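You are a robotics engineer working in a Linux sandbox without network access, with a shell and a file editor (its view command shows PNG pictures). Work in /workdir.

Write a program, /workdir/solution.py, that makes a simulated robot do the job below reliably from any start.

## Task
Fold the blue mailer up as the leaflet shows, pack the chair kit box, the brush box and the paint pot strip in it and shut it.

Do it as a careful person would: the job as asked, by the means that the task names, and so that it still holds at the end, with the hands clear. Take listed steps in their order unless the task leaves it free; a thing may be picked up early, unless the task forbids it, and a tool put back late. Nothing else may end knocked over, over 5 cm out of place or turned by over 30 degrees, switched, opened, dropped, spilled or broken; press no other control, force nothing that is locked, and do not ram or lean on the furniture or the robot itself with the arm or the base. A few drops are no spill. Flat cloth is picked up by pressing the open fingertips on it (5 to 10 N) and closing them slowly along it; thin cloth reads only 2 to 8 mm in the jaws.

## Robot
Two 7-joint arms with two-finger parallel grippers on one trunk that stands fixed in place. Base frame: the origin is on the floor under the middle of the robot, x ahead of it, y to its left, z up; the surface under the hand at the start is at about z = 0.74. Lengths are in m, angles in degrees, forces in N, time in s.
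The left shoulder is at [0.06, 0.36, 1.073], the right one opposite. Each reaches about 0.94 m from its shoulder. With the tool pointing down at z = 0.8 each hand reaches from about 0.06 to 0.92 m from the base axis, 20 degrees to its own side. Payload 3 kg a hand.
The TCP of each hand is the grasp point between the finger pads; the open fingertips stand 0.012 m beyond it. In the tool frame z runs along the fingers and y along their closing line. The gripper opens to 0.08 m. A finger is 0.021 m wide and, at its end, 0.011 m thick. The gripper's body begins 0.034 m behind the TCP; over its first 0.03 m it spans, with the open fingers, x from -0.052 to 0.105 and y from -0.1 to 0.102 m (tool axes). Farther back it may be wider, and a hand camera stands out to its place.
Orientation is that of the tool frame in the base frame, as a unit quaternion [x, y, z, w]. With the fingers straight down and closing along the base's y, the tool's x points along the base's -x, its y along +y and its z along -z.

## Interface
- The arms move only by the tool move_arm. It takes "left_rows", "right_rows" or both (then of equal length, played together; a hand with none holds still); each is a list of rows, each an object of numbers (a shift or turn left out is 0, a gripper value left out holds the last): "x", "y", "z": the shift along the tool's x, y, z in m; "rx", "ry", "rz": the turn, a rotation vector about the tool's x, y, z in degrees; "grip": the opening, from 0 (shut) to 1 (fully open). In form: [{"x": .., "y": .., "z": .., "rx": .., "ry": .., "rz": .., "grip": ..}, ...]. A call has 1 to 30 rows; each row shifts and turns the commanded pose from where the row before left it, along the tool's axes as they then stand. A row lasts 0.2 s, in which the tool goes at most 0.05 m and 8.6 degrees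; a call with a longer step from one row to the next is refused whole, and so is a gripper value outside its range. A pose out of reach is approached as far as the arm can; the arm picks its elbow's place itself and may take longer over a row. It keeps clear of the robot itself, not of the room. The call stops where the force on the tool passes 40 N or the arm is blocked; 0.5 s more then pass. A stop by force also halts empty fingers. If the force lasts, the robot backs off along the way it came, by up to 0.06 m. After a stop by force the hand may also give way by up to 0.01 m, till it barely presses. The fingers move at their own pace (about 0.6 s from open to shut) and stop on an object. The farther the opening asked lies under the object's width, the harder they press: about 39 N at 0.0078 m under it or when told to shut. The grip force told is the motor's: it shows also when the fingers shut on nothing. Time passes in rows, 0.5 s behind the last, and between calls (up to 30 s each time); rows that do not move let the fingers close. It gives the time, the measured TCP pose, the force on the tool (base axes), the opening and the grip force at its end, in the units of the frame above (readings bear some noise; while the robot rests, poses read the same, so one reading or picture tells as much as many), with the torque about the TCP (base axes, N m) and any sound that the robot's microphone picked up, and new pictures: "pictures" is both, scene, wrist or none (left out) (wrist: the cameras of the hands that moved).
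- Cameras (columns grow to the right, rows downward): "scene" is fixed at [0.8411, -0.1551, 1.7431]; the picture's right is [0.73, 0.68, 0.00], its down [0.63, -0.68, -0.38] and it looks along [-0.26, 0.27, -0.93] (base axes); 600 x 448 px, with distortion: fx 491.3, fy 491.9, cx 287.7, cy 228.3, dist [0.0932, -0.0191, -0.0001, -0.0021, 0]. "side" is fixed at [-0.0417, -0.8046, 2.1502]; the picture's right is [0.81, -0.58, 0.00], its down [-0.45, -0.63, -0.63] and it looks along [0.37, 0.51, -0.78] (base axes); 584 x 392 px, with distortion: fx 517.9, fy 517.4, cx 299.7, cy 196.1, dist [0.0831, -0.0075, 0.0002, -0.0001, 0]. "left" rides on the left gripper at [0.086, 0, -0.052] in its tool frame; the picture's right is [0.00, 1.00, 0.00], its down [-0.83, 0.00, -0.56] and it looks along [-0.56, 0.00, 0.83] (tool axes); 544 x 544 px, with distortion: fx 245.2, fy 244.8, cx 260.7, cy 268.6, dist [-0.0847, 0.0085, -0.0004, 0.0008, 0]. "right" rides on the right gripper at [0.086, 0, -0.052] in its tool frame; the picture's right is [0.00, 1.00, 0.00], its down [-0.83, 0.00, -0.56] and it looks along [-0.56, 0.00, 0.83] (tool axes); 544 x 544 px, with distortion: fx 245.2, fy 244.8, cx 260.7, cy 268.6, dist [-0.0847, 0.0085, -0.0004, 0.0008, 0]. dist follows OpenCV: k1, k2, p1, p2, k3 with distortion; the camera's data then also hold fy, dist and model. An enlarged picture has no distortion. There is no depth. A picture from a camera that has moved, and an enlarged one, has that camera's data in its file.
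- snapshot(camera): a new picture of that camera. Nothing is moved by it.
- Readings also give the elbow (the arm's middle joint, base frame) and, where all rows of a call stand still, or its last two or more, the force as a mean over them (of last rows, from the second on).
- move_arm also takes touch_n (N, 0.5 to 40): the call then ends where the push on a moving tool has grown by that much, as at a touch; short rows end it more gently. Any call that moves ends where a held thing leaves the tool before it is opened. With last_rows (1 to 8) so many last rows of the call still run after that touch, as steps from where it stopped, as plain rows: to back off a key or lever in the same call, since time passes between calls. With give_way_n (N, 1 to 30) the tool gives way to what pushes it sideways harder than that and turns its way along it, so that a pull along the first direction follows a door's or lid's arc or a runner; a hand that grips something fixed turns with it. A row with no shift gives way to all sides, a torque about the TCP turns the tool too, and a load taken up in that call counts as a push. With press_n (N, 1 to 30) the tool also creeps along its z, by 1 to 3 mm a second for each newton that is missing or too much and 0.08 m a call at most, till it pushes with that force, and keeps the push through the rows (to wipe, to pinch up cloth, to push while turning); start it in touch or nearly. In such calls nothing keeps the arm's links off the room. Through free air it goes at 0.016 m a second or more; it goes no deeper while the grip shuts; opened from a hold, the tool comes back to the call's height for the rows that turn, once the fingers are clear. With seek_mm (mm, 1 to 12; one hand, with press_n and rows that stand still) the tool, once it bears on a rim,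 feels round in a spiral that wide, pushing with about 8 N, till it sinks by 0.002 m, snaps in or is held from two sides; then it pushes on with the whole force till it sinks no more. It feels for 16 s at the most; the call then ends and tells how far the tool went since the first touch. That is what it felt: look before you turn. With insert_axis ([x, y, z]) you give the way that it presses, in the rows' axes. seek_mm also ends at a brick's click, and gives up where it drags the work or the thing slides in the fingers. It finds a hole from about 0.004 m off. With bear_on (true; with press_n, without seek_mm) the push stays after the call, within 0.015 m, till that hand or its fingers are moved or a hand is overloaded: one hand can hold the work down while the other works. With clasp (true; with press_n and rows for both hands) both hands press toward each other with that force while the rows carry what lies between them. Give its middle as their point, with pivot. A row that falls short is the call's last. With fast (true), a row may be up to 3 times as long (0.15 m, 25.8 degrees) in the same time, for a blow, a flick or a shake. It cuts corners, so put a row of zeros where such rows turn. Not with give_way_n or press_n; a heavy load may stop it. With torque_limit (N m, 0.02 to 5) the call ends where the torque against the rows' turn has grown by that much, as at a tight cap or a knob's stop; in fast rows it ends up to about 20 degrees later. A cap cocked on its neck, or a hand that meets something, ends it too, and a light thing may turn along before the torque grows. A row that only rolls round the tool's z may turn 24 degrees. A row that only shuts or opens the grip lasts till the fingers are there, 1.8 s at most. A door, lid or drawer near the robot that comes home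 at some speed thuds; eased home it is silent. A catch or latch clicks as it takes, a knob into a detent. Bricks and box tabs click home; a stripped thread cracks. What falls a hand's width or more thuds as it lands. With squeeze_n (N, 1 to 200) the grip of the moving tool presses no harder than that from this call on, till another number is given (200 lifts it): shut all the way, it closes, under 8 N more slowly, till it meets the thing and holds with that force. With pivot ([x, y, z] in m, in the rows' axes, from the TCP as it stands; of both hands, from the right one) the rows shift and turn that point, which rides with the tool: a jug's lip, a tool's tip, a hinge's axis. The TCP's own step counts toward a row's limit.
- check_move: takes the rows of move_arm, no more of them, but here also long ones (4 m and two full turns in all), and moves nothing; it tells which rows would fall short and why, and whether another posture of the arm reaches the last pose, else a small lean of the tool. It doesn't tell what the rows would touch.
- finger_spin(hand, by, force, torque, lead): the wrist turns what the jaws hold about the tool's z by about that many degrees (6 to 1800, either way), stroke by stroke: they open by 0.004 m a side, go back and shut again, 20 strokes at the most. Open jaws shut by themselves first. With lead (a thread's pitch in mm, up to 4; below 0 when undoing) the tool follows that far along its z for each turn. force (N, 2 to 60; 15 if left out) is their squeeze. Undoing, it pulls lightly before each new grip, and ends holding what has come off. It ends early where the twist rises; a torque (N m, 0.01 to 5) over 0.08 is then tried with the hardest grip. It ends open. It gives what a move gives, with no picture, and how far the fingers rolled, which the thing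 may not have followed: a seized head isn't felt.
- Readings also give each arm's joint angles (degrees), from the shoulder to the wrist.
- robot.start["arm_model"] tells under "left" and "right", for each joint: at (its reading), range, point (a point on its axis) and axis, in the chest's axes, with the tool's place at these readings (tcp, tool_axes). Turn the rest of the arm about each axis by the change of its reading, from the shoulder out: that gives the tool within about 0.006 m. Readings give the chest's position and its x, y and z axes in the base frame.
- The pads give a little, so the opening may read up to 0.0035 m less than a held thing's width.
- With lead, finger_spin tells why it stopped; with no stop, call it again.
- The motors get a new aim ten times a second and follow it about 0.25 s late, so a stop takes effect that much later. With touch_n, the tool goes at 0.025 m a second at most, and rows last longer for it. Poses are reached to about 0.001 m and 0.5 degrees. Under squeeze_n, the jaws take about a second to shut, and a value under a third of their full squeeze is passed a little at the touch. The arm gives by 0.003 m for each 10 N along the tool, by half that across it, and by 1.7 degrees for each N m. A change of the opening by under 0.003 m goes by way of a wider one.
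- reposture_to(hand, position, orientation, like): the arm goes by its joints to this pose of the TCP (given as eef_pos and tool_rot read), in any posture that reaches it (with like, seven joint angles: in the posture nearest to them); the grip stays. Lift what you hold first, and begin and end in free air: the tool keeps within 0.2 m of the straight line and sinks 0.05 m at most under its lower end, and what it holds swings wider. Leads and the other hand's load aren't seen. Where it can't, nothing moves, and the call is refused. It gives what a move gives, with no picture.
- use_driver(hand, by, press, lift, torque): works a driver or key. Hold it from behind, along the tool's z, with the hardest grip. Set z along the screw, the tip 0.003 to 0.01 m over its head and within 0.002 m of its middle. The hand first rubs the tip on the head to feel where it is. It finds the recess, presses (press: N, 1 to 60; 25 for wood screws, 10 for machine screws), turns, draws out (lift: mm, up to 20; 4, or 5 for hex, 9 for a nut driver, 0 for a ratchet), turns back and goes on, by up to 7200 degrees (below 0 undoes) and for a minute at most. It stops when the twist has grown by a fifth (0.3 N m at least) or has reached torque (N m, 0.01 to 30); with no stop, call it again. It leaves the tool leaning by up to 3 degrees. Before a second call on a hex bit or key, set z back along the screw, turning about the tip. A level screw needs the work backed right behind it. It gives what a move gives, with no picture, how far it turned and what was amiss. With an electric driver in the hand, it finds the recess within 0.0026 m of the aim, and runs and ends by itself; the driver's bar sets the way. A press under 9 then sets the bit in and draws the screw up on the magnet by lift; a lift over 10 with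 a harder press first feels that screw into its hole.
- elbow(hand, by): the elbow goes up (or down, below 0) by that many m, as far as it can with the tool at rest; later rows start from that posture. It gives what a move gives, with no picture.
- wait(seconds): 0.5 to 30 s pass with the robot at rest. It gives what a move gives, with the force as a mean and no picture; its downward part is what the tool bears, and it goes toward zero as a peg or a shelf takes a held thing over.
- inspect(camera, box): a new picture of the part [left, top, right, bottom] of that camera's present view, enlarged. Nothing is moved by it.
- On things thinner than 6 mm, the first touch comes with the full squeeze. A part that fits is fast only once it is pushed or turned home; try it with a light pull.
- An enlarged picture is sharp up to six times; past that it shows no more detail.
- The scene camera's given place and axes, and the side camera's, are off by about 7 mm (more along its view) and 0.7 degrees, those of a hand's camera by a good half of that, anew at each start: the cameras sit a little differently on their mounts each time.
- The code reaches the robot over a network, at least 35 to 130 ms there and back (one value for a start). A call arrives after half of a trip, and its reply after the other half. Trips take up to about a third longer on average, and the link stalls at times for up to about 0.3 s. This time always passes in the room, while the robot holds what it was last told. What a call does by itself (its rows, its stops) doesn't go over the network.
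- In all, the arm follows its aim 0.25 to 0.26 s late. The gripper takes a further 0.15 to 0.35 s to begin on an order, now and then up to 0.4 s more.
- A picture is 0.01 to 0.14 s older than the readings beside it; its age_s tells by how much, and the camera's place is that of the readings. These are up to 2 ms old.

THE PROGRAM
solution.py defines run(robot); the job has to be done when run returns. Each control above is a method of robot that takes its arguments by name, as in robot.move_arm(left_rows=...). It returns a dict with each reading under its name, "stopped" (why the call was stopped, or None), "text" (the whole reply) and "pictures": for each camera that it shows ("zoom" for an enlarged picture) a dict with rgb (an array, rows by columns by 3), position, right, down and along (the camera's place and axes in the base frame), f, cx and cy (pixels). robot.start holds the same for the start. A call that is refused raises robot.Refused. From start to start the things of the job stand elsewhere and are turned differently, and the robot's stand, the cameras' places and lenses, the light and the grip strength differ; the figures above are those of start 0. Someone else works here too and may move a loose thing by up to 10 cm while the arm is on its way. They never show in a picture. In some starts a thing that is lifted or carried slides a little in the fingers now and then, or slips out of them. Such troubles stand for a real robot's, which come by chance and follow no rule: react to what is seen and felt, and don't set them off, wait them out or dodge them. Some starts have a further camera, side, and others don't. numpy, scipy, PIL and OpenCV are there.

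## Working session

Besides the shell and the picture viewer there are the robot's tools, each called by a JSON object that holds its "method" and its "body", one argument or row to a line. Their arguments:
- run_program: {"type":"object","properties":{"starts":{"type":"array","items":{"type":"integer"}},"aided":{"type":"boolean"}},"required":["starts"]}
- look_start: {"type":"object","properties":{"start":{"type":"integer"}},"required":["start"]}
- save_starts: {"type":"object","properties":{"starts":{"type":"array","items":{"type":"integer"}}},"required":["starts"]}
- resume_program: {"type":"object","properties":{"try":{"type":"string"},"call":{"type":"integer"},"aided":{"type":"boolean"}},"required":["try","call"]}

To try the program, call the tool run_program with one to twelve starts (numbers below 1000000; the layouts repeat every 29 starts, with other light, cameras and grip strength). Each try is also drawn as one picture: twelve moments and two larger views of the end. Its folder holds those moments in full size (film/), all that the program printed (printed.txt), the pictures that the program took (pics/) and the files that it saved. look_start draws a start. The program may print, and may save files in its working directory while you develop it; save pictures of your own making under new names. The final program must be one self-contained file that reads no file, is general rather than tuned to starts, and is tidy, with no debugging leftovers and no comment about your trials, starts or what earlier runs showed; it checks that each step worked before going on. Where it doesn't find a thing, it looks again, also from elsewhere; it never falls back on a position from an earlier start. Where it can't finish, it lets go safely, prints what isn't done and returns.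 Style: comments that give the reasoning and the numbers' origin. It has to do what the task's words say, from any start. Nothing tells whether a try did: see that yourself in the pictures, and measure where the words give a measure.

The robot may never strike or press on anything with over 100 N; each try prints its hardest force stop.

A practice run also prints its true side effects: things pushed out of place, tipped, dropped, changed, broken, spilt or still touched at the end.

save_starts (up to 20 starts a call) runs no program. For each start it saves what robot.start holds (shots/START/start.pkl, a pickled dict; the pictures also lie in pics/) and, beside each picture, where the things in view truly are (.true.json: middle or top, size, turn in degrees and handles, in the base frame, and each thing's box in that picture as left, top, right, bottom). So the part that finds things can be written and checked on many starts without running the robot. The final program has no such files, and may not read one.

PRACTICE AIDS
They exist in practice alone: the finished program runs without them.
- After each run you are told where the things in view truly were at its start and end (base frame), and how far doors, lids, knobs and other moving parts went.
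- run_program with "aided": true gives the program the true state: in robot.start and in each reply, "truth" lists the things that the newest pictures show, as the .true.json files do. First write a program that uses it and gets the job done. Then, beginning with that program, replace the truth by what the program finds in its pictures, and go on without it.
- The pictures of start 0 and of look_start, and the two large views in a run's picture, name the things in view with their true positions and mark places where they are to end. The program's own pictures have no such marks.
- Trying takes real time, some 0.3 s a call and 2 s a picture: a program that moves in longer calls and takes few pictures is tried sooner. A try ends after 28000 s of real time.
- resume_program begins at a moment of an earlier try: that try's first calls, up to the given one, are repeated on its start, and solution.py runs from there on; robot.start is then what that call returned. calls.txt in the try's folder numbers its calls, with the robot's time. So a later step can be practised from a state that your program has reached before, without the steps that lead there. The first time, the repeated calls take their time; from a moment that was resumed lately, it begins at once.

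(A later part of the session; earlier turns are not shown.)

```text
truly, at the end (base frame, m): blue mailer middle [0.533, 0.112, 0.741], turned -90.0 degrees; chair kit box middle [0.536, 0.113, 0.751], turned -90.0 degrees; blue mailer inside top [0.537, 0.112, 0.743], turned -90.0 degrees; brush box middle [0.536, 0.112, 0.767], turned -90.0 degrees; paint pot strip middle [0.537, 0.113, 0.783], turned -89.0 degrees; blue mailer left wall top middle [0.533, 0.198, 0.809], turned to 87.4 degrees (shut 90.0, open 0.0); blue mailer right wall top middle [0.533, 0.027, 0.808], turned to 94.2 degrees (shut 90.0, open 0.0); blue mailer left lid wing middle [0.54, 0.187, 0.783], turned to 94.3 degrees (shut 90.0, open 0.0); blue mailer right lid wing middle [0.54, 0.037, 0.783], turned to 93.4 degrees (shut 90.0, open 0.0); blue mailer left outer wall middle [0.533, 0.201, 0.775], turned to 89.5 degrees (shut 90.0, open 0.0); blue mailer left front ear middle [0.501, 0.197, 0.775], turned to 89.4 degrees (shut 90.0, open 0.0); blue mailer left inner wall middle [0.533, 0.194, 0.776], turned to 92.0 degrees (shut 90.0, open 0.0); blue mailer right front ear middle [0.501, 0.027, 0.775], turned to 89.4 degrees (shut 90.0, open 0.0); blue mailer right outer wall middle [0.533, 0.024, 0.775], turned to 89.6 degrees (shut 90.0, open 0.0); blue mailer lid middle [0.539, 0.112, 0.807], turned to 95.4 degrees (shut 90.0, open 0.0); blue mailer right inner wall middle [0.533, 0.031, 0.775], turned to 85.1 degrees (shut 90.0, open 0.0)
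truly, parts that move: blue mailer back wall turns from 90 (shut) to 0 (open) degrees: -0 at the start, -0 to 133.5 on the way, 85.9 at the end; blue mailer front wall turns from 90 (shut) to 0 (open) degrees: 0 at the start, -14.4 to 147.1 on the way, 84.9 at the end; blue mailer left outer wall turns from 90 (shut) to 0 (open) degrees: -0 at the start, -0.1 to 90.4 on the way, 89.5 at the end; blue mailer left back ear turns from 90 (shut) to 0 (open) degrees: 0 at the start, 0 to 91 on the way, 89.4 at the end; blue mailer right outer wall turns from 90 (shut) to 0 (open) degrees: -0 at the start, -0 to 90.4 on the way, 89.6 at the end; blue mailer right back ear turns from 90 (shut) to 0 (open) degrees: 0 at the start, 0 to 90.9 on the way, 89.4 at the end; blue mailer lid turns from 90 (shut) to 0 (open) degrees: -0 at the start, -117.9 to 95.4 on the way, 95.4 at the end; blue mailer left front ear turns from 90 (shut) to 0 (open) degrees: -0 at the start, -21.2 to 91 on the way, 89.4 at the end
The mailer is folded, packed and shut.

start 58: the program ran to its end; ended at 742 s after 367 calls; force stops 0; side effects: none; picture: runs/078_start58/film.png
truly, at the start (base frame, m): blue mailer middle [0.581, 0.227, 0.741], turned -117.0 degrees; chair kit box middle [0.658, -0.268, 0.76], turned -43.0 degrees; blue mailer inside top [0.585, 0.225, 0.743], turned -117.0 degrees; brush box middle [0.716, -0.206, 0.76], turned -43.0 degrees; paint pot strip middle [0.767, -0.151, 0.76], turned -43.0 degrees; packing board middle [0.716, -0.206, 0.746], turned -43.0 degrees; blue mailer front wall middle [0.506, 0.265, 0.741], turned to 0.0 degrees (shut 90.0, open 0.0); blue mailer left outer wall middle [0.636, 0.336, 0.741], turned to -0.0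 degrees (shut 90.0, open 0.0); blue mailer left front ear middle [0.555, 0.36, 0.741], turned to -0.0 degrees (shut 90.0, open 0.0); blue mailer back wall middle [0.657, 0.189, 0.741], turned to -0.0 degrees (shut 90.0, open 0.0); blue mailer left back ear middle [0.704, 0.285, 0.741], turned to 0.0 degrees (shut 90.0, open 0.0); blue mailer left wall top middle [0.653, 0.369, 0.741], turned to -0.0 degrees (shut 90.0, open 0.0); blue mailer right front ear middle [0.458, 0.168, 0.741], turned to -0.0 degrees (shut 90.0, open 0.0); blue mailer right outer wall middle [0.527, 0.118, 0.741], turned to -0.0 degrees (shut 90.0, open 0.0); blue mailer right back ear middle [0.608, 0.093, 0.741], turned to 0.0 degrees (shut 90.0, open 0.0); blue mailer left inner wall middle [0.669, 0.401, 0.741], turned to -0.0 degrees (shut 90.0, open 0.0)
truly, at the end (base frame, m): blue mailer middle [0.521, 0.117, 0.741], turned -91.0 degrees; chair kit box middle [0.525, 0.118, 0.751], turned 89.0 degrees; blue mailer inside top [0.525, 0.117, 0.743], turned -91.0 degrees; brush box middle [0.523, 0.117, 0.767], turned 90.0 degrees; paint pot strip middle [0.525, 0.115, 0.783], turned 89.0 degrees; blue mailer left wall top middle [0.523, 0.203, 0.809], turned to 85.8 degrees (shut 90.0, open 0.0); blue mailer right wall top middle [0.52, 0.032, 0.808], turned to 94.2 degrees (shut 90.0, open 0.0); blue mailer left lid wing middle [0.526, 0.194, 0.783], turned to 91.6 degrees (shut 90.0, open 0.0); blue mailer right lid wing middle [0.524, 0.042, 0.783], turned to 92.8 degrees (shut 90.0, open 0.0); blue mailer left front ear middle [0.491, 0.203, 0.775], turned to 89.4 degrees (shut 90.0, open 0.0); blue mailer left outer wall middle [0.523, 0.206, 0.775], turned to 89.6 degrees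 (shut 90.0, open 0.0); blue mailer left inner wall middle [0.523, 0.199, 0.776], turned to 93.5 degrees (shut 90.0, open 0.0); blue mailer right front ear middle [0.488, 0.033, 0.775], turned to 89.4 degrees (shut 90.0, open 0.0); blue mailer right outer wall middle [0.52, 0.029, 0.775], turned to 89.6 degrees (shut 90.0, open 0.0); blue mailer right inner wall middle [0.52, 0.036, 0.775], turned to 85.2 degrees (shut 90.0, open 0.0); blue mailer lid middle [0.524, 0.117, 0.807], turned to 92.5 degrees (shut 90.0, open 0.0)
truly, parts that move: blue mailer front wall turns from 90 (shut) to 0 (open) degrees: 0 at the start, -14.6 to 146.8 on the way, 84.8 at the end; blue mailer left outer wall turns from 90 (shut) to 0 (open) degrees: -0 at the start, -0.1 to 90.4 on the way, 89.6 at the end; blue mailer left front ear turns from 90 (shut) to 0 (open) degrees: -0 at the start, -20.7 to 91.1 on the way, 89.4 at the end; blue mailer back wall turns from 90 (shut) to 0 (open) degrees: -0 at the start, -0 to 134.5 on the way, 89 at the end; blue mailer left back ear turns from 90 (shut) to 0 (open) degrees: 0 at the start, -0.3 to 91.1 on the way, 89.4 at the end; blue mailer left wall top turns from 90 (shut) to 0 (open) degrees: -0 at the start, -0 to 87.7 on the way, 85.8 at the end; blue mailer right front ear turns from 90 (shut) to 0 (open) degrees: -0 at the start, -20.7 to 92 on the way, 89.4 at the end; blue mailer right outer wall turns from 90 (shut) to 0 (open) degrees: -0 at the start, -0.1 to 90.4 on the way, 89.6 at the end
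Packing: the chair kit box has slipped out.
The mailer is folded, packed and shut.

start 59: the program ran to its end; ended at 667 s after 297 calls; force stops 1, the hardest at 48 N; side effects: none; picture: runs/078_start59/film.png
truly, at the start (base frame, m): blue mailer middle [0.521, 0.128, 0.741], turned -21.0 degrees; chair kit box middle [0.447, -0.168, 0.76], turned -99.0 degrees; blue mailer inside top [0.522, 0.131, 0.743], turned -21.0 degrees; brush box middle [0.531, -0.181, 0.76], turned -99.0 degrees; paint pot strip middle [0.605, -0.193, 0.76], turned -99.0 degrees; packing board middle [0.531, -0.181, 0.746], turned -99.0 degrees; blue mailer left back ear middle [0.45, 0.244, 0.741], turned to 0.0 degrees (shut 90.0, open 0.0); blue mailer back wall middle [0.551, 0.207, 0.741], turned to -0.0 degrees (shut 90.0, open 0.0); blue mailer left outer wall middle [0.407, 0.171, 0.741], turned to -0.0 degrees (shut 90.0, open 0.0); blue mailer left lid wing middle [0.486, 0.321, 0.741], turned to 0.0 degrees (shut 90.0, open 0.0); blue mailer left wall top middle [0.372, 0.185, 0.741], turned to -0.0 degrees (shut 90.0, open 0.0); blue mailer lid middle [0.581, 0.285, 0.741], turned to -0.0 degrees (shut 90.0, open 0.0); blue mailer left inner wall middle [0.339, 0.198, 0.741], turned to -0.0 degrees (shut 90.0, open 0.0); blue mailer left front ear middle [0.39, 0.088, 0.741], turned to -0.0 degrees (shut 90.0, open 0.0); blue mailer front wall middle [0.49, 0.049, 0.741], turned to 0.0 degrees (shut 90.0, open 0.0); blue mailer right back ear middle [0.651, 0.167, 0.741], turned to 0.0 degrees (shut 90.0, open 0.0)
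truly, at the end (base frame, m): blue mailer middle [0.54, 0.094, 0.741], turned -90.0 degrees; chair kit box middle [0.447, -0.168, 0.76], turned -99.0 degrees; blue mailer inside top [0.544, 0.094, 0.743], turned -90.0 degrees; brush box middle [0.531, -0.181, 0.76], turned -99.0 degrees; paint pot strip middle [0.605, -0.193, 0.76], turned -99.0 degrees; blue mailer right wall top middle [0.541, 0.009, 0.809], turned to 86.4 degrees (shut 90.0, open 0.0); blue mailer right lid wing middle [0.643, -0.007, 0.834], turned to -0.7 degrees (shut 90.0, open 0.0); blue mailer left inner wall middle [0.54, 0.241, 0.794], turned to -9.2 degrees (shut 90.0, open 0.0); blue mailer tuck flap middle [0.691, 0.094, 0.891], turned to 44.3 degrees (shut 90.0, open 0.0); blue mailer left lid wing middle [0.642, 0.196, 0.834], turned to -1.2 degrees (shut 90.0, open 0.0); blue mailer lid middle [0.643, 0.094, 0.835], turned to -50.1 degrees (shut 90.0, open 0.0); blue mailer right inner wall middle [0.541, 0.013, 0.776], turned to 93.0 degrees (shut 90.0, open 0.0); blue mailer right outer wall middle [0.541, 0.005, 0.775], turned to 89.5 degrees (shut 90.0, open 0.0); blue mailer right front ear middle [0.511, 0.009, 0.774], turned to 89.4 degrees (shut 90.0, open 0.0); blue mailer right back ear middle [0.574, 0.009, 0.776], turned to 89.5 degrees (shut 90.0, open 0.0); blue mailer left front ear middle [0.508, 0.188, 0.774], turned to 64.6 degrees (shut 90.0, open 0.0)
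truly, parts that move: blue mailer left back ear turns from 90 (shut) to 0 (open) degrees: 0 at the start, -1.4 to 101.2 on the way, 77.6 at the end; blue mailer back wall turns from 90 (shut) to 0 (open) degrees: -0 at the start, -0 to 136.2 on the way, 82.6 at the end; blue mailer left outer wall turns from 90 (shut) to 0 (open) degrees: -0 at the start, -6.3 to 89.8 on the way, 11.5 at the end; blue mailer left lid wing turns from 90 (shut) to 0 (open) degrees: 0 at the start, -2.1 to 0.5 on the way, -1.2 at the end; blue mailer left wall top turns from 90 (shut) to 0 (open) degrees: -0 at the start, -0 to 168.7 on the way, 96.1 at the end; blue mailer lid turns from 90 (shut) to 0 (open) degrees: -0 at the start, -96.7 to 0.4 on the way, -50.1 at the end; blue mailer left inner wall turns from 90 (shut) to 0 (open) degrees: -0 at the start, -78.5 to 86.2 on the way, -9.2 at the end; blue mailer left front ear turns from 90 (shut) to 0 (open) degrees: -0 at the start, -22.2 to 95.8 on the way, 64.6 at the end
Trying to lock the left wall: stopped in row 17 (left hand): the force on the tool passed its limit at 48 N (the readings are from after the stop); the commanded pose is now the measured one.
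Stopped, as three tries to lock the left wall have failed.  Not done: the left ears and side wall; the lid's wings; packing the three things; shutting the lid.

start 60: the program ran to its end; ended at 685 s after 353 calls; force stops 0; side effects: none; picture: runs/078_start60/film.png
truly, at the start (base frame, m): blue mailer middle [0.526, 0.245, 0.741], turned -48.0 degrees; chair kit box middle [0.726, -0.283, 0.76], turned 55.0 degrees; blue mailer inside top [0.529, 0.248, 0.743], turned -48.0 degrees; brush box middle [0.657, -0.234, 0.76], turned 55.0 degrees; paint pot strip middle [0.595, -0.191, 0.76], turned 55.0 degrees; packing board middle [0.657, -0.234, 0.746], turned 55.0 degrees; blue mailer front wall middle [0.464, 0.188, 0.741], turned to 0.0 degrees (shut 90.0, open 0.0); blue mailer right front ear middle [0.537, 0.11, 0.741], turned to -0.0 degrees (shut 90.0, open 0.0); blue mailer right outer wall middle [0.609, 0.155, 0.741], turned to -0.0 degrees (shut 90.0, open 0.0); blue mailer left front ear middle [0.392, 0.268, 0.741], turned to -0.0 degrees (shut 90.0, open 0.0); blue mailer back wall middle [0.589, 0.303, 0.741], turned to -0.0 degrees (shut 90.0, open 0.0); blue mailer left outer wall middle [0.444, 0.335, 0.741], turned to -0.0 degrees (shut 90.0, open 0.0); blue mailer right wall top middle [0.634, 0.128, 0.741], turned to -0.0 degrees (shut 90.0, open 0.0); blue mailer right back ear middle [0.661, 0.222, 0.741], turned to 0.0 degrees (shut 90.0, open 0.0); blue mailer left back ear middle [0.515, 0.381, 0.741], turned to 0.0 degrees (shut 90.0, open 0.0); blue mailer right inner wall middle [0.658, 0.102, 0.741], turned to -0.0 degrees (shut 90.0, open 0.0)
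truly, at the end (base frame, m): blue mailer middle [0.522, 0.117, 0.741], turned -90.0 degrees; chair kit box middle [0.526, 0.118, 0.751], turned 90.0 degrees; blue mailer inside top [0.526, 0.117, 0.743], turned -90.0 degrees; brush box middle [0.524, 0.12, 0.767], turned 91.0 degrees; paint pot strip middle [0.525, 0.12, 0.783], turned 90.0 degrees; blue mailer left wall top middle [0.522, 0.203, 0.809], turned to 88.9 degrees (shut 90.0, open 0.0); blue mailer right wall top middle [0.523, 0.032, 0.808], turned to 91.7 degrees (shut 90.0, open 0.0); blue mailer left lid wing middle [0.529, 0.193, 0.783], turned to 93.6 degrees (shut 90.0, open 0.0); blue mailer right lid wing middle [0.529, 0.042, 0.783], turned to 92.8 degrees (shut 90.0, open 0.0); blue mailer left front ear middle [0.49, 0.202, 0.776], turned to 89.4 degrees (shut 90.0, open 0.0); blue mailer right front ear middle [0.491, 0.032, 0.776], turned to 89.4 degrees (shut 90.0, open 0.0); blue mailer left outer wall middle [0.522, 0.206, 0.775], turned to 89.5 degrees (shut 90.0, open 0.0); blue mailer right outer wall middle [0.523, 0.029, 0.775], turned to 89.5 degrees (shut 90.0, open 0.0); blue mailer left inner wall middle [0.522, 0.199, 0.776], turned to 90.5 degrees (shut 90.0, open 0.0); blue mailer right inner wall middle [0.523, 0.036, 0.776], turned to 87.7 degrees (shut 90.0, open 0.0); blue mailer lid middle [0.528, 0.117, 0.808], turned to 94.6 degrees (shut 90.0, open 0.0)
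truly, parts that move: blue mailer front wall turns from 90 (shut) to 0 (open) degrees: 0 at the start, -14.8 to 147.7 on the way, 84.1 at the end; blue mailer right front ear turns from 90 (shut) to 0 (open) degrees: -0 at the start, -22.9 to 91.2 on the way, 89.4 at the end; blue mailer right outer wall turns from 90 (shut) to 0 (open) degrees: -0 at the start, -0 to 90.4 on the way, 89.5 at the end; blue mailer left front ear turns from 90 (shut) to 0 (open) degrees: -0 at the start, -22.9 to 90.4 on the way, 89.4 at the end; blue mailer back wall turns from 90 (shut) to 0 (open) degrees: -0 at the start, -0 to 135.5 on the way, 86.4 at the end; blue mailer left outer wall turns from 90 (shut) to 0 (open) degrees: -0 at the start, -0.1 to 90.4 on the way, 89.5 at the end; blue mailer right wall top turns from 90 (shut) to 0 (open) degrees: -0 at the start, -0 to 91.8 on the way, 91.7 at the end; blue mailer right back ear turns from 90 (shut) to 0 (open) degrees: 0 at the start, -1.1 to 90.5 on the way, 90 at the end
The mailer is folded, packed and shut.

start 61: the program ran to its end; ended at 675 s after 333 calls; force stops 0; side effects: none; picture: runs/078_start61/film.png
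truly, at the start (base frame, m): blue mailer middle [0.542, 0.123, 0.741], turned -75.0 degrees; chair kit box middle [0.766, -0.268, 0.76], turned 94.0 degrees; blue mailer inside top [0.546, 0.124, 0.743], turned -75.0 degrees; brush box middle [0.681, -0.275, 0.76], turned 94.0 degrees; paint pot strip middle [0.606, -0.281, 0.76], turned 94.0 degrees; blue mailer back wall middle [0.625, 0.145, 0.741], turned to -0.0 degrees (shut 90.0, open 0.0); blue mailer right back ear middle [0.651, 0.04, 0.741], turned to 0.0 degrees (shut 90.0, open 0.0); blue mailer lid middle [0.705, 0.166, 0.741], turned to -0.0 degrees (shut 90.0, open 0.0); blue mailer right lid wing middle [0.731, 0.068, 0.741], turned to 0.0 degrees (shut 90.0, open 0.0); blue mailer right outer wall middle [0.574, 0.005, 0.741], turned to -0.0 degrees (shut 90.0, open 0.0); blue mailer left back ear middle [0.595, 0.248, 0.741], turned to 0.0 degrees (shut 90.0, open 0.0); blue mailer right wall top middle [0.583, -0.031, 0.741], turned to -0.0 degrees (shut 90.0, open 0.0); blue mailer left lid wing middle [0.679, 0.264, 0.741], turned to 0.0 degrees (shut 90.0, open 0.0); blue mailer tuck flap middle [0.782, 0.187, 0.741], turned to -0.0 degrees (shut 90.0, open 0.0); blue mailer front wall middle [0.461, 0.101, 0.741], turned to -0.0 degrees (shut 90.0, open 0.0); blue mailer left outer wall middle [0.511, 0.241, 0.741], turned to -0.0 degrees (shut 90.0, open 0.0)
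truly, at the end (base frame, m): blue mailer middle [0.545, 0.134, 0.741], turned -89.0 degrees; chair kit box middle [0.547, 0.137, 0.751], turned 92.0 degrees; blue mailer inside top [0.549, 0.134, 0.743], turned -89.0 degrees; brush box middle [0.546, 0.136, 0.767], turned 91.0 degrees; paint pot strip middle [0.545, 0.136, 0.783], turned 91.0 degrees; blue mailer right wall top middle [0.547, 0.048, 0.808], turned to 94.0 degrees (shut 90.0, open 0.0); blue mailer left wall top middle [0.543, 0.219, 0.809], turned to 89.9 degrees (shut 90.0, open 0.0); blue mailer right lid wing middle [0.552, 0.058, 0.783], turned to 92.9 degrees (shut 90.0, open 0.0); blue mailer left lid wing middle [0.548, 0.209, 0.783], turned to 94.4 degrees (shut 90.0, open 0.0); blue mailer right outer wall middle [0.547, 0.045, 0.775], turned to 89.6 degrees (shut 90.0, open 0.0); blue mailer left outer wall middle [0.543, 0.222, 0.775], turned to 89.6 degrees (shut 90.0, open 0.0); blue mailer right front ear middle [0.517, 0.048, 0.774], turned to 89.4 degrees (shut 90.0, open 0.0); blue mailer left inner wall middle [0.543, 0.215, 0.776], turned to 89.5 degrees (shut 90.0, open 0.0); blue mailer right inner wall middle [0.547, 0.052, 0.775], turned to 85.4 degrees (shut 90.0, open 0.0); blue mailer left front ear middle [0.513, 0.218, 0.774], turned to 89.4 degrees (shut 90.0, open 0.0); blue mailer lid middle [0.549, 0.134, 0.807], turned to 93.3 degrees (shut 90.0, open 0.0)
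truly, parts that move: blue mailer back wall turns from 90 (shut) to 0 (open) degrees: -0 at the start, -0 to 134.2 on the way, 87.9 at the end; blue mailer right back ear turns from 90 (shut) to 0 (open) degrees: 0 at the start, -0.2 to 90.6 on the way, 89.4 at the end; blue mailer lid turns from 90 (shut) to 0 (open) degrees: -0 at the start, -119.6 to 93.3 on the way, 93.3 at the end; blue mailer right lid wing turns from 90 (shut) to 0 (open) degrees: 0 at the start, -1.2 to 172 on the way, 92.9 at the end; blue mailer right outer wall turns from 90 (shut) to 0 (open) degrees: -0 at the start, -0.1 to 90.4 on the way, 89.6 at the end; blue mailer left back ear turns from 90 (shut) to 0 (open) degrees: 0 at the start, -0.2 to 90.4 on the way, 89.4 at the end; blue mailer right wall top turns from 90 (shut) to 0 (open) degrees: -0 at the start, -0 to 94 on the way, 94 at the end; blue mailer left lid wing turns from 90 (shut) to 0 (open) degrees: 0 at the start, -6 to 172 on the way, 94.4 at the end
The mailer is folded, packed and shut.

start 62: the program ran to its end; ended at 715 s after 354 calls; force stops 0; side effects: none; picture: runs/078_start62/film.png
truly, at the start (base frame, m): blue mailer middle [0.549, 0.13, 0.741], turned -97.0 degrees; chair kit box middle [0.743, -0.136, 0.76], turned 155.0 degrees; blue mailer inside top [0.553, 0.13, 0.743], turned -97.0 degrees; brush box middle [0.706, -0.213, 0.76], turned 155.0 degrees; paint pot strip middle [0.674, -0.28, 0.76], turned 155.0 degrees; blue mailer left outer wall middle [0.564, 0.251, 0.741], turned to -0.0 degrees (shut 90.0, open 0.0); blue mailer left wall top middle [0.569, 0.288, 0.741], turned to -0.0 degrees (shut 90.0, open 0.0); blue mailer left front ear middle [0.48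, 0.248, 0.741], turned to -0.0 degrees (shut 90.0, open 0.0); blue mailer left inner wall middle [0.574, 0.324, 0.741], turned to -0.0 degrees (shut 90.0, open 0.0); packing board middle [0.706, -0.213, 0.746], turned 155.0 degrees; blue mailer left back ear middle [0.645, 0.227, 0.741], turned to 0.0 degrees (shut 90.0, open 0.0); blue mailer front wall middle [0.465, 0.141, 0.741], turned to 0.0 degrees (shut 90.0, open 0.0); blue mailer back wall middle [0.634, 0.12, 0.741], turned to -0.0 degrees (shut 90.0, open 0.0); blue mailer left lid wing middle [0.729, 0.21, 0.741], turned to 0.0 degrees (shut 90.0, open 0.0); blue mailer right inner wall middle [0.525, -0.063, 0.741], turned to -0.0 degrees (shut 90.0, open 0.0); blue mailer lid middle [0.716, 0.109, 0.741], turned to -0.0 degrees (shut 90.0, open 0.0)
truly, at the end (base frame, m): blue mailer middle [0.52, 0.12, 0.741], turned -89.0 degrees; chair kit box middle [0.524, 0.121, 0.751], turned -89.0 degrees; blue mailer inside top [0.524, 0.12, 0.743], turned -89.0 degrees; brush box middle [0.524, 0.119, 0.767], turned -89.0 degrees; paint pot strip middle [0.525, 0.118, 0.783], turned -89.0 degrees; blue mailer left wall top middle [0.519, 0.205, 0.809], turned to 88.9 degrees (shut 90.0, open 0.0); blue mailer right wall top middle [0.521, 0.035, 0.809], turned to 87.9 degrees (shut 90.0, open 0.0); blue mailer left lid wing middle [0.529, 0.195, 0.783], turned to 94.8 degrees (shut 90.0, open 0.0); blue mailer right lid wing middle [0.531, 0.044, 0.783], turned to 92.8 degrees (shut 90.0, open 0.0); blue mailer left front ear middle [0.487, 0.205, 0.776], turned to 89.4 degrees (shut 90.0, open 0.0); blue mailer left outer wall middle [0.519, 0.208, 0.775], turned to 89.5 degrees (shut 90.0, open 0.0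); blue mailer left inner wall middle [0.519, 0.201, 0.776], turned to 90.5 degrees (shut 90.0, open 0.0); blue mailer right front ear middle [0.488, 0.034, 0.776], turned to 89.4 degrees (shut 90.0, open 0.0); blue mailer right outer wall middle [0.521, 0.031, 0.775], turned to 89.5 degrees (shut 90.0, open 0.0); blue mailer right inner wall middle [0.521, 0.038, 0.776], turned to 91.4 degrees (shut 90.0, open 0.0); blue mailer lid middle [0.529, 0.12, 0.807], turned to 97.4 degrees (shut 90.0, open 0.0)
truly, parts that move: blue mailer left outer wall turns from 90 (shut) to 0 (open) degrees: -0 at the start, -0.1 to 90.4 on the way, 89.5 at the end; blue mailer left wall top turns from 90 (shut) to 0 (open) degrees: -0 at the start, -12.6 to 89.9 on the way, 88.9 at the end; blue mailer left front ear turns from 90 (shut) to 0 (open) degrees: -0 at the start, -23.3 to 90.7 on the way, 89.4 at the end; blue mailer left inner wall turns from 90 (shut) to 0 (open) degrees: -0 at the start, -31.5 to 109.9 on the way, 90.5 at the end; blue mailer left back ear turns from 90 (shut) to 0 (open) degrees: 0 at the start, 0 to 90.7 on the way, 89.4 at the end; blue mailer front wall turns from 90 (shut) to 0 (open) degrees: 0 at the start, -14.4 to 147.7 on the way, 83.4 at the end; blue mailer back wall turns from 90 (shut) to 0 (open) degrees: -0 at the start, -0 to 134 on the way, 83.7 at the end; blue mailer left lid wing turns from 90 (shut) to 0 (open) degrees: 0 at the start, -2.9 to 172 on the way, 94.8 at the end
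The mailer is folded, packed and shut.

start 63: the program ran to its end; ended at 688 s after 338 calls; force stops 0; side effects: none; picture: runs/078_start63/film.png
truly, at the start (base frame, m): blue mailer middle [0.578, 0.139, 0.741], turned -59.0 degrees; chair kit box middle [0.707, -0.154, 0.76], turned -175.0 degrees; blue mailer inside top [0.581, 0.141, 0.743], turned -59.0 degrees; brush box middle [0.714, -0.239, 0.76], turned -175.0 degrees; paint pot strip middle [0.72, -0.313, 0.76], turned -175.0 degrees; blue mailer left outer wall middle [0.515, 0.244, 0.741], turned to -0.0 degrees (shut 90.0, open 0.0); blue mailer left back ear middle [0.594, 0.274, 0.741], turned to 0.0 degrees (shut 90.0, open 0.0); blue mailer left wall top middle [0.496, 0.275, 0.741], turned to -0.0 degrees (shut 90.0, open 0.0); blue mailer left front ear middle [0.451, 0.188, 0.741], turned to -0.0 degrees (shut 90.0, open 0.0); blue mailer back wall middle [0.651, 0.183, 0.741], turned to -0.0 degrees (shut 90.0, open 0.0); blue mailer left inner wall middle [0.478, 0.306, 0.741], turned to -0.0 degrees (shut 90.0, open 0.0); blue mailer front wall middle [0.505, 0.095, 0.741], turned to 0.0 degrees (shut 90.0, open 0.0); blue mailer left lid wing middle [0.67, 0.313, 0.741], turned to 0.0 degrees (shut 90.0, open 0.0); blue mailer lid middle [0.722, 0.226, 0.741], turned to -0.0 degrees (shut 90.0, open 0.0); blue mailer right back ear middle [0.705, 0.09, 0.741], turned to 0.0 degrees (shut 90.0, open 0.0); blue mailer right outer wall middle [0.641, 0.034, 0.741], turned to -0.0 degrees (shut 90.0, open 0.0)
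truly, at the end (base frame, m): blue mailer middle [0.538, 0.135, 0.741], turned -86.0 degrees; chair kit box middle [0.542, 0.136, 0.751], turned -86.0 degrees; blue mailer inside top [0.542, 0.135, 0.743], turned -86.0 degrees; brush box middle [0.541, 0.137, 0.767], turned -86.0 degrees; paint pot strip middle [0.542, 0.137, 0.783], turned -86.0 degrees; blue mailer right wall top middle [0.543, 0.05, 0.808], turned to 93.7 degrees (shut 90.0, open 0.0); blue mailer left wall top middle [0.532, 0.22, 0.809], turned to 89.1 degrees (shut 90.0, open 0.0); blue mailer right lid wing middle [0.55, 0.06, 0.783], turned to 92.8 degrees (shut 90.0, open 0.0); blue mailer left lid wing middle [0.54, 0.21, 0.783], turned to 93.9 degrees (shut 90.0, open 0.0); blue mailer right front ear middle [0.512, 0.048, 0.775], turned to 89.4 degrees (shut 90.0, open 0.0); blue mailer right outer wall middle [0.544, 0.046, 0.775], turned to 89.6 degrees (shut 90.0, open 0.0); blue mailer left front ear middle [0.501, 0.218, 0.775], turned to 89.4 degrees (shut 90.0, open 0.0); blue mailer left outer wall middle [0.532, 0.223, 0.775], turned to 89.5 degrees (shut 90.0, open 0.0); blue mailer right inner wall middle [0.543, 0.053, 0.775], turned to 85.7 degrees (shut 90.0, open 0.0); blue mailer left inner wall middle [0.533, 0.216, 0.776], turned to 90.3 degrees (shut 90.0, open 0.0); blue mailer lid middle [0.544, 0.135, 0.808], turned to 94.8 degrees (shut 90.0, open 0.0)
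truly, parts that move: blue mailer left outer wall turns from 90 (shut) to 0 (open) degrees: -0 at the start, -0.2 to 90.4 on the way, 89.5 at the end; blue mailer left back ear turns from 90 (shut) to 0 (open) degrees: 0 at the start, -0.6 to 90 on the way, 89.4 at the end; blue mailer left wall top turns from 90 (shut) to 0 (open) degrees: -0 at the start, -0 to 91.8 on the way, 89.1 at the end; blue mailer left front ear turns from 90 (shut) to 0 (open) degrees: -0 at the start, -22 to 90.1 on the way, 89.4 at the end; blue mailer back wall turns from 90 (shut) to 0 (open) degrees: -0 at the start, -0 to 134.8 on the way, 85.9 at the end; blue mailer left inner wall turns from 90 (shut) to 0 (open) degrees: -0 at the start, -0 to 110.2 on the way, 90.3 at the end; blue mailer front wall turns from 90 (shut) to 0 (open) degrees: 0 at the start, -14.6 to 147.3 on the way, 84.7 at the end; blue mailer left lid wing turns from 90 (shut) to 0 (open) degrees: 0 at the start, -5.1 to 172 on the way, 93.9 at the end
The mailer is folded, packed and shut.

start 64: the program ran to its end; ended at 139 s after 73 calls; force stops 0; side effects: none; picture: runs/078_start64/film.png
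truly, at the start (base frame, m): blue mailer middle [0.583, 0.299, 0.741], turned -120.0 degrees; chair kit box middle [0.639, -0.038, 0.76], turned 86.0 degrees; blue mailer inside top [0.587, 0.297, 0.743], turned -120.0 degrees; brush box middle [0.554, -0.032, 0.76], turned 86.0 degrees; paint pot strip middle [0.479, -0.026, 0.76], turned 86.0 degrees; blue mailer front wall middle [0.51, 0.342, 0.741], turned to 0.0 degrees (shut 90.0, open 0.0); packing board middle [0.554, -0.032, 0.746], turned 86.0 degrees; blue mailer right front ear middle [0.457, 0.248, 0.741], turned to -0.0 degrees (shut 90.0, open 0.0); blue mailer left front ear middle [0.566, 0.434, 0.741], turned to -0.0 degrees (shut 90.0, open 0.0); blue mailer right outer wall middle [0.522, 0.194, 0.741], turned to -0.0 degrees (shut 90.0, open 0.0); blue mailer right wall top middle [0.503, 0.162, 0.741], turned to -0.0 degrees (shut 90.0, open 0.0); blue mailer left outer wall middle [0.645, 0.404, 0.741], turned to -0.0 degrees (shut 90.0, open 0.0); blue mailer back wall middle [0.657, 0.256, 0.741], turned to -0.0 degrees (shut 90.0, open 0.0); blue mailer right inner wall middle [0.485, 0.131, 0.741], turned to -0.0 degrees (shut 90.0, open 0.0); blue mailer right back ear middle [0.601, 0.164, 0.741], turned to 0.0 degrees (shut 90.0, open 0.0); blue mailer left wall top middle [0.664, 0.436, 0.741], turned to -0.0 degrees (shut 90.0, open 0.0)
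truly, at the end (base frame, m): blue mailer middle [0.532, 0.302, 0.741], turned -91.0 degrees; chair kit box middle [0.639, -0.038, 0.76], turned 86.0 degrees; blue mailer inside top [0.536, 0.302, 0.743], turned -91.0 degrees; brush box middle [0.554, -0.032, 0.76], turned 86.0 degrees; paint pot strip middle [0.479, -0.026, 0.76], turned 86.0 degrees; blue mailer right lid wing middle [0.687, 0.198, 0.792], turned to 0.3 degrees (shut 90.0, open 0.0); blue mailer right back ear middle [0.611, 0.193, 0.755], turned to 0.2 degrees (shut 90.0, open 0.0); blue mailer right front ear middle [0.448, 0.195, 0.75], turned to 0.0 degrees (shut 90.0, open 0.0); blue mailer lid middle [0.689, 0.3, 0.792], turned to 0.3 degrees (shut 90.0, open 0.0); blue mailer right outer wall middle [0.53, 0.18, 0.742], turned to 0.0 degrees (shut 90.0, open 0.0); blue mailer back wall middle [0.614, 0.301, 0.756], turned to 25.2 degrees (shut 90.0, open 0.0); blue mailer front wall middle [0.448, 0.303, 0.75], turned to 14.9 degrees (shut 90.0, open 0.0); blue mailer right wall top middle [0.53, 0.143, 0.742], turned to 0.0 degrees (shut 90.0, open 0.0); blue mailer tuck flap middle [0.76, 0.299, 0.827], turned to 1.3 degrees (shut 90.0, open 0.0); blue mailer right inner wall middle [0.529, 0.107, 0.742], turned to -0.0 degrees (shut 90.0, open 0.0); packing board middle [0.554, -0.032, 0.746], turned 86.0 degrees
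truly, parts that move: blue mailer front wall turns from 90 (shut) to 0 (open) degrees: 0 at the start, -3.1 to 55.3 on the way, 14.9 at the end; blue mailer right front ear turns from 90 (shut) to 0 (open) degrees: -0 at the start, -0 to -0 on the way, 0 at the end; blue mailer left front ear turns from 90 (shut) to 0 (open) degrees: -0 at the start, -0 to 0.3 on the way, 0.2 at the end; blue mailer right outer wall turns from 90 (shut) to 0 (open) degrees: -0 at the start, -0 to 0.1 on the way, 0 at the end; blue mailer right wall top turns from 90 (shut) to 0 (open) degrees: -0 at the start, -0 to -0 on the way, 0 at the end; blue mailer left outer wall turns from 90 (shut) to 0 (open) degrees: -0 at the start, -0 to 0.3 on the way, 0 at the end; blue mailer back wall turns from 90 (shut) to 0 (open) degrees: -0 at the start, -0 to 63.8 on the way, 25.2 at the end; blue mailer right inner wall turns from 90 (shut) to 0 (open) degrees: -0 at the start, -0 to -0 on the way, -0 at the end
Trying to raise the front and back walls: a pose was out of reach.
Stopped, as the blank is not to be seen.  Not done: raising the front and back walls; setting them upright; the right ears and side wall; the left ears and side wall; the lid's wings; packing the three things; shutting the lid.

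start 66: the program ran to its end; ended at 724 s after 363 calls; force stops 0; side effects: none; picture: runs/078_start66/film.png
truly, at the start (base frame, m): blue mailer middle [0.461, 0.179, 0.741], turned -105.0 degrees; chair kit box middle [0.566, -0.146, 0.76], turned 142.0 degrees; blue mailer inside top [0.465, 0.178, 0.743], turned -105.0 degrees; brush box middle [0.514, -0.212, 0.76], turned 142.0 degrees; paint pot strip middle [0.467, -0.271, 0.76], turned 142.0 degrees; packing board middle [0.514, -0.212, 0.746], turned 142.0 degrees; blue mailer back wall middle [0.544, 0.157, 0.741], turned to -0.0 degrees (shut 90.0, open 0.0); blue mailer right back ear middle [0.514, 0.053, 0.741], turned to 0.0 degrees (shut 90.0, open 0.0); blue mailer left back ear middle [0.57, 0.261, 0.741], turned to 0.0 degrees (shut 90.0, open 0.0); blue mailer front wall middle [0.38, 0.201, 0.741], turned to 0.0 degrees (shut 90.0, open 0.0); blue mailer right outer wall middle [0.43, 0.061, 0.741], turned to -0.0 degrees (shut 90.0, open 0.0); blue mailer lid middle [0.624, 0.135, 0.741], turned to -0.0 degrees (shut 90.0, open 0.0); blue mailer left outer wall middle [0.493, 0.297, 0.741], turned to -0.0 degrees (shut 90.0, open 0.0); blue mailer right inner wall middle [0.411, -0.01, 0.741], turned to -0.0 degrees (shut 90.0, open 0.0); blue mailer right front ear middle [0.353, 0.096, 0.741], turned to -0.0 degrees (shut 90.0, open 0.0); blue mailer right wall top middle [0.42, 0.025, 0.741], turned to -0.0 degrees (shut 90.0, open 0.0)
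truly, at the end (base frame, m): blue mailer middle [0.518, 0.105, 0.741], turned -90.0 degrees; chair kit box middle [0.523, 0.105, 0.751], turned -90.0 degrees; blue mailer inside top [0.522, 0.105, 0.743], turned -90.0 degrees; brush box middle [0.521, 0.104, 0.767], turned -89.0 degrees; paint pot strip middle [0.522, 0.105, 0.783], turned -89.0 degrees; blue mailer left wall top middle [0.517, 0.19, 0.809], turned to 87.8 degrees (shut 90.0, open 0.0); blue mailer right wall top middle [0.518, 0.019, 0.808], turned to 93.9 degrees (shut 90.0, open 0.0); blue mailer right lid wing middle [0.525, 0.029, 0.783], turned to 92.7 degrees (shut 90.0, open 0.0); blue mailer left lid wing middle [0.524, 0.18, 0.783], turned to 93.5 degrees (shut 90.0, open 0.0); blue mailer left front ear middle [0.485, 0.19, 0.775], turned to 89.4 degrees (shut 90.0, open 0.0); blue mailer right front ear middle [0.487, 0.019, 0.775], turned to 89.4 degrees (shut 90.0, open 0.0); blue mailer left outer wall middle [0.517, 0.193, 0.775], turned to 89.5 degrees (shut 90.0, open 0.0); blue mailer right outer wall middle [0.518, 0.016, 0.775], turned to 89.6 degrees (shut 90.0, open 0.0); blue mailer left inner wall middle [0.517, 0.186, 0.776], turned to 91.6 degrees (shut 90.0, open 0.0); blue mailer right inner wall middle [0.518, 0.023, 0.775], turned to 85.4 degrees (shut 90.0, open 0.0); blue mailer lid middle [0.523, 0.105, 0.808], turned to 93.9 degrees (shut 90.0, open 0.0)
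truly, parts that move: blue mailer back wall turns from 90 (shut) to 0 (open) degrees: -0 at the start, -0 to 134.7 on the way, 86.6 at the end; blue mailer right back ear turns from 90 (shut) to 0 (open) degrees: 0 at the start, -0.4 to 90.4 on the way, 89.4 at the end; blue mailer left back ear turns from 90 (shut) to 0 (open) degrees: 0 at the start, -0.4 to 91.1 on the way, 89.4 at the end; blue mailer front wall turns from 90 (shut) to 0 (open) degrees: 0 at the start, -14.2 to 147.6 on the way, 84.7 at the end; blue mailer right outer wall turns from 90 (shut) to 0 (open) degrees: -0 at the start, -0.1 to 90.4 on the way, 89.6 at the end; blue mailer lid turns from 90 (shut) to 0 (open) degrees: -0 at the start, -116.9 to 93.9 on the way, 93.9 at the end; blue mailer left outer wall turns from 90 (shut) to 0 (open) degrees: -0 at the start, -0.2 to 90.5 on the way, 89.5 at the end; blue mailer right inner wall turns from 90 (shut) to 0 (open) degrees: -0 at the start, -0 to 110.3 on the way, 85.4 at the end
The mailer is folded, packed and shut.

start 67: the program ran to its end; ended at 693 s after 353 calls; force stops 0; side effects: none; picture: runs/078_start67/film.png
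truly, at the start (base frame, m): blue mailer middle [0.628, 0.235, 0.741], turned -99.0 degrees; chair kit box middle [0.571, -0.101, 0.76], turned -105.0 degrees; blue mailer inside top [0.632, 0.234, 0.743], turned -99.0 degrees; brush box middle [0.653, -0.123, 0.76], turned -105.0 degrees; paint pot strip middle [0.726, -0.143, 0.76], turned -105.0 degrees; blue mailer front wall middle [0.544, 0.248, 0.741], turned to 0.0 degrees (shut 90.0, open 0.0); packing board middle [0.653, -0.123, 0.746], turned -105.0 degrees; blue mailer left front ear middle [0.563, 0.354, 0.741], turned to -0.0 degrees (shut 90.0, open 0.0); blue mailer right front ear middle [0.528, 0.142, 0.741], turned to -0.0 degrees (shut 90.0, open 0.0); blue mailer left outer wall middle [0.648, 0.355, 0.741], turned to -0.0 degrees (shut 90.0, open 0.0); blue mailer left wall top middle [0.653, 0.391, 0.741], turned to -0.0 degrees (shut 90.0, open 0.0); blue mailer right outer wall middle [0.608, 0.114, 0.741], turned to -0.0 degrees (shut 90.0, open 0.0); blue mailer back wall middle [0.712, 0.221, 0.741], turned to -0.0 degrees (shut 90.0, open 0.0); blue mailer left inner wall middle [0.659, 0.427, 0.741], turned to -0.0 degrees (shut 90.0, open 0.0); blue mailer right wall top middle [0.602, 0.078, 0.741], turned to -0.0 degrees (shut 90.0, open 0.0); blue mailer left back ear middle [0.728, 0.327, 0.741], turned to 0.0 degrees (shut 90.0, open 0.0)
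truly, at the end (base frame, m): blue mailer middle [0.553, 0.158, 0.741], turned -89.0 degrees; chair kit box middle [0.555, 0.161, 0.751], turned -90.0 degrees; blue mailer inside top [0.557, 0.159, 0.743], turned -89.0 degrees; paint pot strip middle [0.556, 0.16, 0.783], turned -90.0 degrees; blue mailer right wall top middle [0.554, 0.073, 0.808], turned to 94.2 degrees (shut 90.0, open 0.0); blue mailer left wall top middle [0.552, 0.244, 0.809], turned to 89.2 degrees (shut 90.0, open 0.0); blue mailer right lid wing middle [0.562, 0.083, 0.783], turned to 92.8 degrees (shut 90.0, open 0.0); blue mailer left lid wing middle [0.56, 0.234, 0.783], turned to 94.0 degrees (shut 90.0, open 0.0); blue mailer right outer wall middle [0.555, 0.07, 0.775], turned to 89.6 degrees (shut 90.0, open 0.0); blue mailer right front ear middle [0.524, 0.073, 0.775], turned to 89.4 degrees (shut 90.0, open 0.0); blue mailer left outer wall middle [0.552, 0.247, 0.775], turned to 89.5 degrees (shut 90.0, open 0.0); blue mailer right inner wall middle [0.554, 0.077, 0.775], turned to 85.2 degrees (shut 90.0, open 0.0); blue mailer left front ear middle [0.521, 0.243, 0.775], turned to 89.4 degrees (shut 90.0, open 0.0); blue mailer left inner wall middle [0.552, 0.24, 0.776], turned to 90.2 degrees (shut 90.0, open 0.0); blue mailer lid middle [0.56, 0.159, 0.808], turned to 95.1 degrees (shut 90.0, open 0.0); blue mailer right back ear middle [0.586, 0.074, 0.775], turned to 89.4 degrees (shut 90.0, open 0.0)
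truly, parts that move: blue mailer front wall turns from 90 (shut) to 0 (open) degrees: 0 at the start, -14.6 to 148 on the way, 86.3 at the end; blue mailer left front ear turns from 90 (shut) to 0 (open) degrees: -0 at the start, -23.7 to 90.1 on the way, 89.4 at the end; blue mailer right front ear turns from 90 (shut) to 0 (open) degrees: -0 at the start, -23.7 to 91.1 on the way, 89.4 at the end; blue mailer left outer wall turns from 90 (shut) to 0 (open) degrees: -0 at the start, -0.2 to 90.4 on the way, 89.5 at the end; blue mailer left wall top turns from 90 (shut) to 0 (open) degrees: -0 at the start, -0 to 91.5 on the way, 89.2 at the end; blue mailer right outer wall turns from 90 (shut) to 0 (open) degrees: -0 at the start, -0.1 to 90.4 on the way, 89.6 at the end; blue mailer back wall turns from 90 (shut) to 0 (open) degrees: -0 at the start, -0 to 134.7 on the way, 85.4 at the end; blue mailer left inner wall turns from 90 (shut) to 0 (open) degrees: -0 at the start, -0 to 110.2 on the way, 90.2 at the end
The mailer is folded, packed and shut.
```

View /workdir/runs/078_start57/film.png

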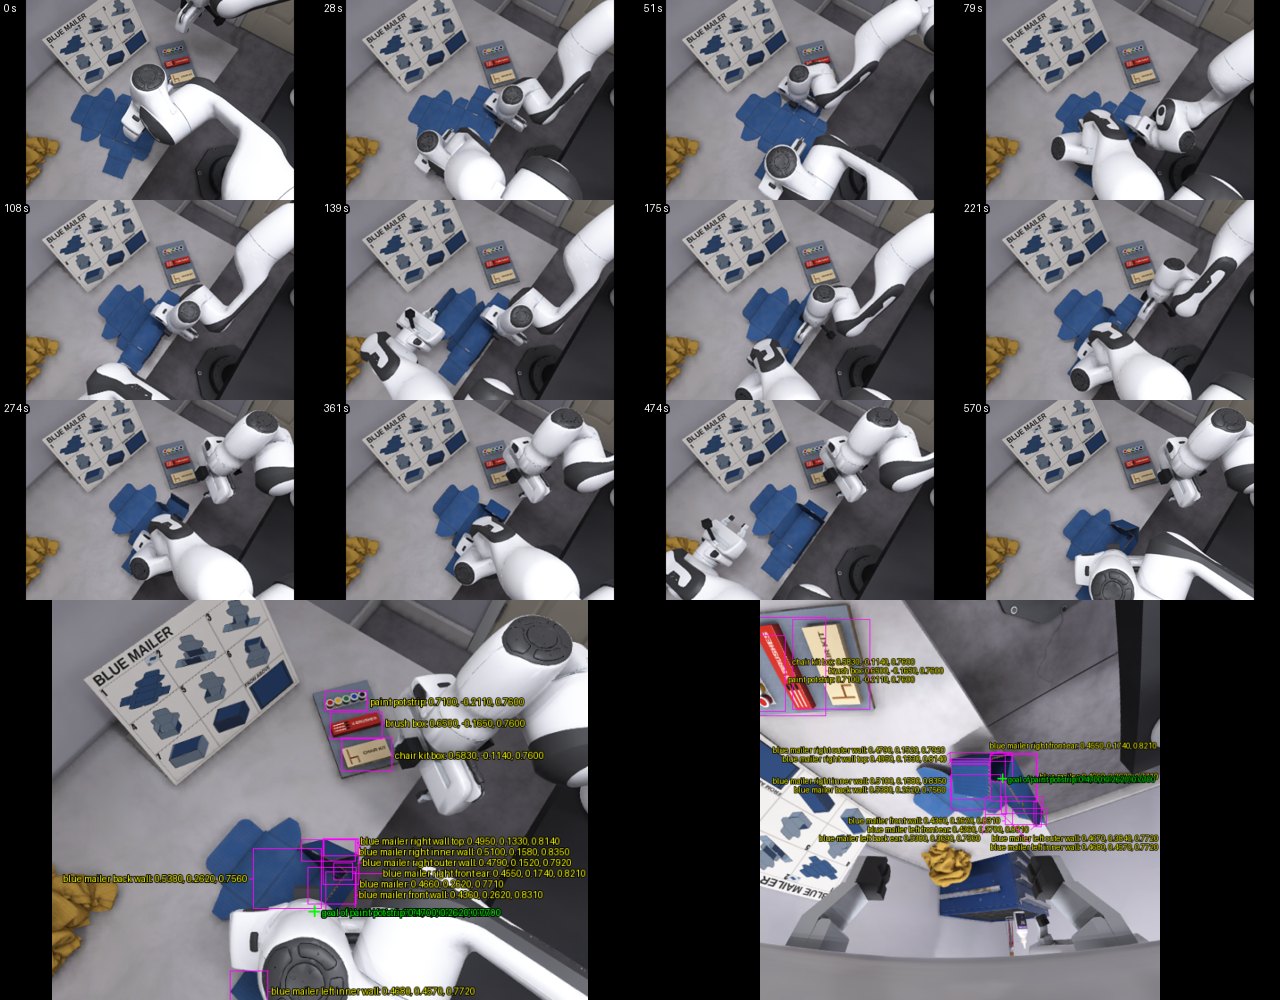

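```bash
cd /workdir; ls runs/078_start57 runs/078_start57/film; head -c 1500 runs/078_start64/calls.txt; echo; tail -n 30 runs/078_start64/calls.txt | cut -c1-260
```

```text
runs/078_start57:
calls.txt
film
film.png
pics
printed.txt
solution.py

runs/078_start57/film:
00_0s.png
01_28s.png
02_51s.png
03_79s.png
04_108s.png
05_139s.png
06_175s.png
07_221s.png
08_274s.png
09_361s.png
10_474s.png
11_570s.png
1 1.2 s move_arm
2 1.3 s snapshot
3 1.6 s snapshot
4 5.4 s move_arm
5 5.5 s snapshot
6 5.7 s snapshot
7 8.4 s move_arm
8 8.5 s snapshot
9 8.7 s snapshot
10 15.8 s move_arm
11 17.3 s move_arm
12 17.4 s snapshot
13 17.7 s snapshot
14 18.6 s move_arm
15 19.6 s move_arm
16 21.2 s move_arm
17 29.8 s move_arm
18 31.2 s move_arm
19 33.1 s move_arm
20 36.2 s move_arm
21 36.3 s snapshot
22 36.5 s snapshot
23 39.0 s move_arm
24 42.0 s move_arm
25 43.4 s move_arm
26 45.0 s move_arm
27 46.6 s move_arm
28 47.8 s move_arm
29 49.0 s move_arm
30 52.0 s move_arm
31 53.3 s move_arm
32 57.1 s move_arm
33 58.3 s move_arm
34 59.3 s move_arm
35 61.7 s move_arm
36 63.1 s move_arm
37 64.7 s move_arm
38 66.3 s move_arm
39 67.5 s move_arm
40 70.6 s move_arm
41 71.4 s move_arm
42 74.2 s move_arm
43 75.4 s move_arm
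44 77.0 s move_arm
45 80.6 s move_arm
46 83.3 s move_arm
47 83.4 s snapshot
48 83.6 s snapshot
49 112.5 s move_arm
50 113.9 s move_arm
51 114.0 s snapshot
52 114.2 s snapshot
53 115.6 s move_arm
54 117.8 s move_arm
55 117.9 s snapshot
56 118.1 s snapshot
57 121.2 s move_arm
58 121.3 s snapshot
59 121.5 s snapshot
60 124.8 s move_arm
61 124.9 s snapshot
62 125.1 s snapshot
63 128.6 s move_arm
64 128.7 s snapshot
65 128.9 s snapshot
66 132.3 s move_arm
67 132.4 s snapshot
68 132.6 s snapshot
69 136.4 s move_arm
70 136.6 s snapshot
71 136.8 s snapshot
72 138.0 s move_arm
73 138.8 s move_arm

44 77.0 s move_arm
45 80.6 s move_arm
46 83.3 s move_arm
47 83.4 s snapshot
48 83.6 s snapshot
49 112.5 s move_arm
50 113.9 s move_arm
51 114.0 s snapshot
52 114.2 s snapshot
53 115.6 s move_arm
54 117.8 s move_arm
55 117.9 s snapshot
56 118.1 s snapshot
57 121.2 s move_arm
58 121.3 s snapshot
59 121.5 s snapshot
60 124.8 s move_arm
61 124.9 s snapshot
62 125.1 s snapshot
63 128.6 s move_arm
64 128.7 s snapshot
65 128.9 s snapshot
66 132.3 s move_arm
67 132.4 s snapshot
68 132.6 s snapshot
69 136.4 s move_arm
70 136.6 s snapshot
71 136.8 s snapshot
72 138.0 s move_arm
73 138.8 s move_arm
```

```bash
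cd /workdir; dev/build vision; cat dev/sm
```

```text
#!/bin/bash
# summary of the runs with this number prefix
for d in /workdir/runs/$1_*; do echo "== $(basename $d)"; grep -E "!!|FAIL|${2:-NOTHING}" $d/log.txt | grep -v -E "heard: (a )?click|is folded|as much as was asked|!! stopped in row [0-9] \(.*left the tool" | sed -E 's/ [A-Z]+=-?[01]( |$)/ /g; s/ \(the readings are.*one//; s/approached as far as the arm can//' | cut -c1-${3:-170}; done
```

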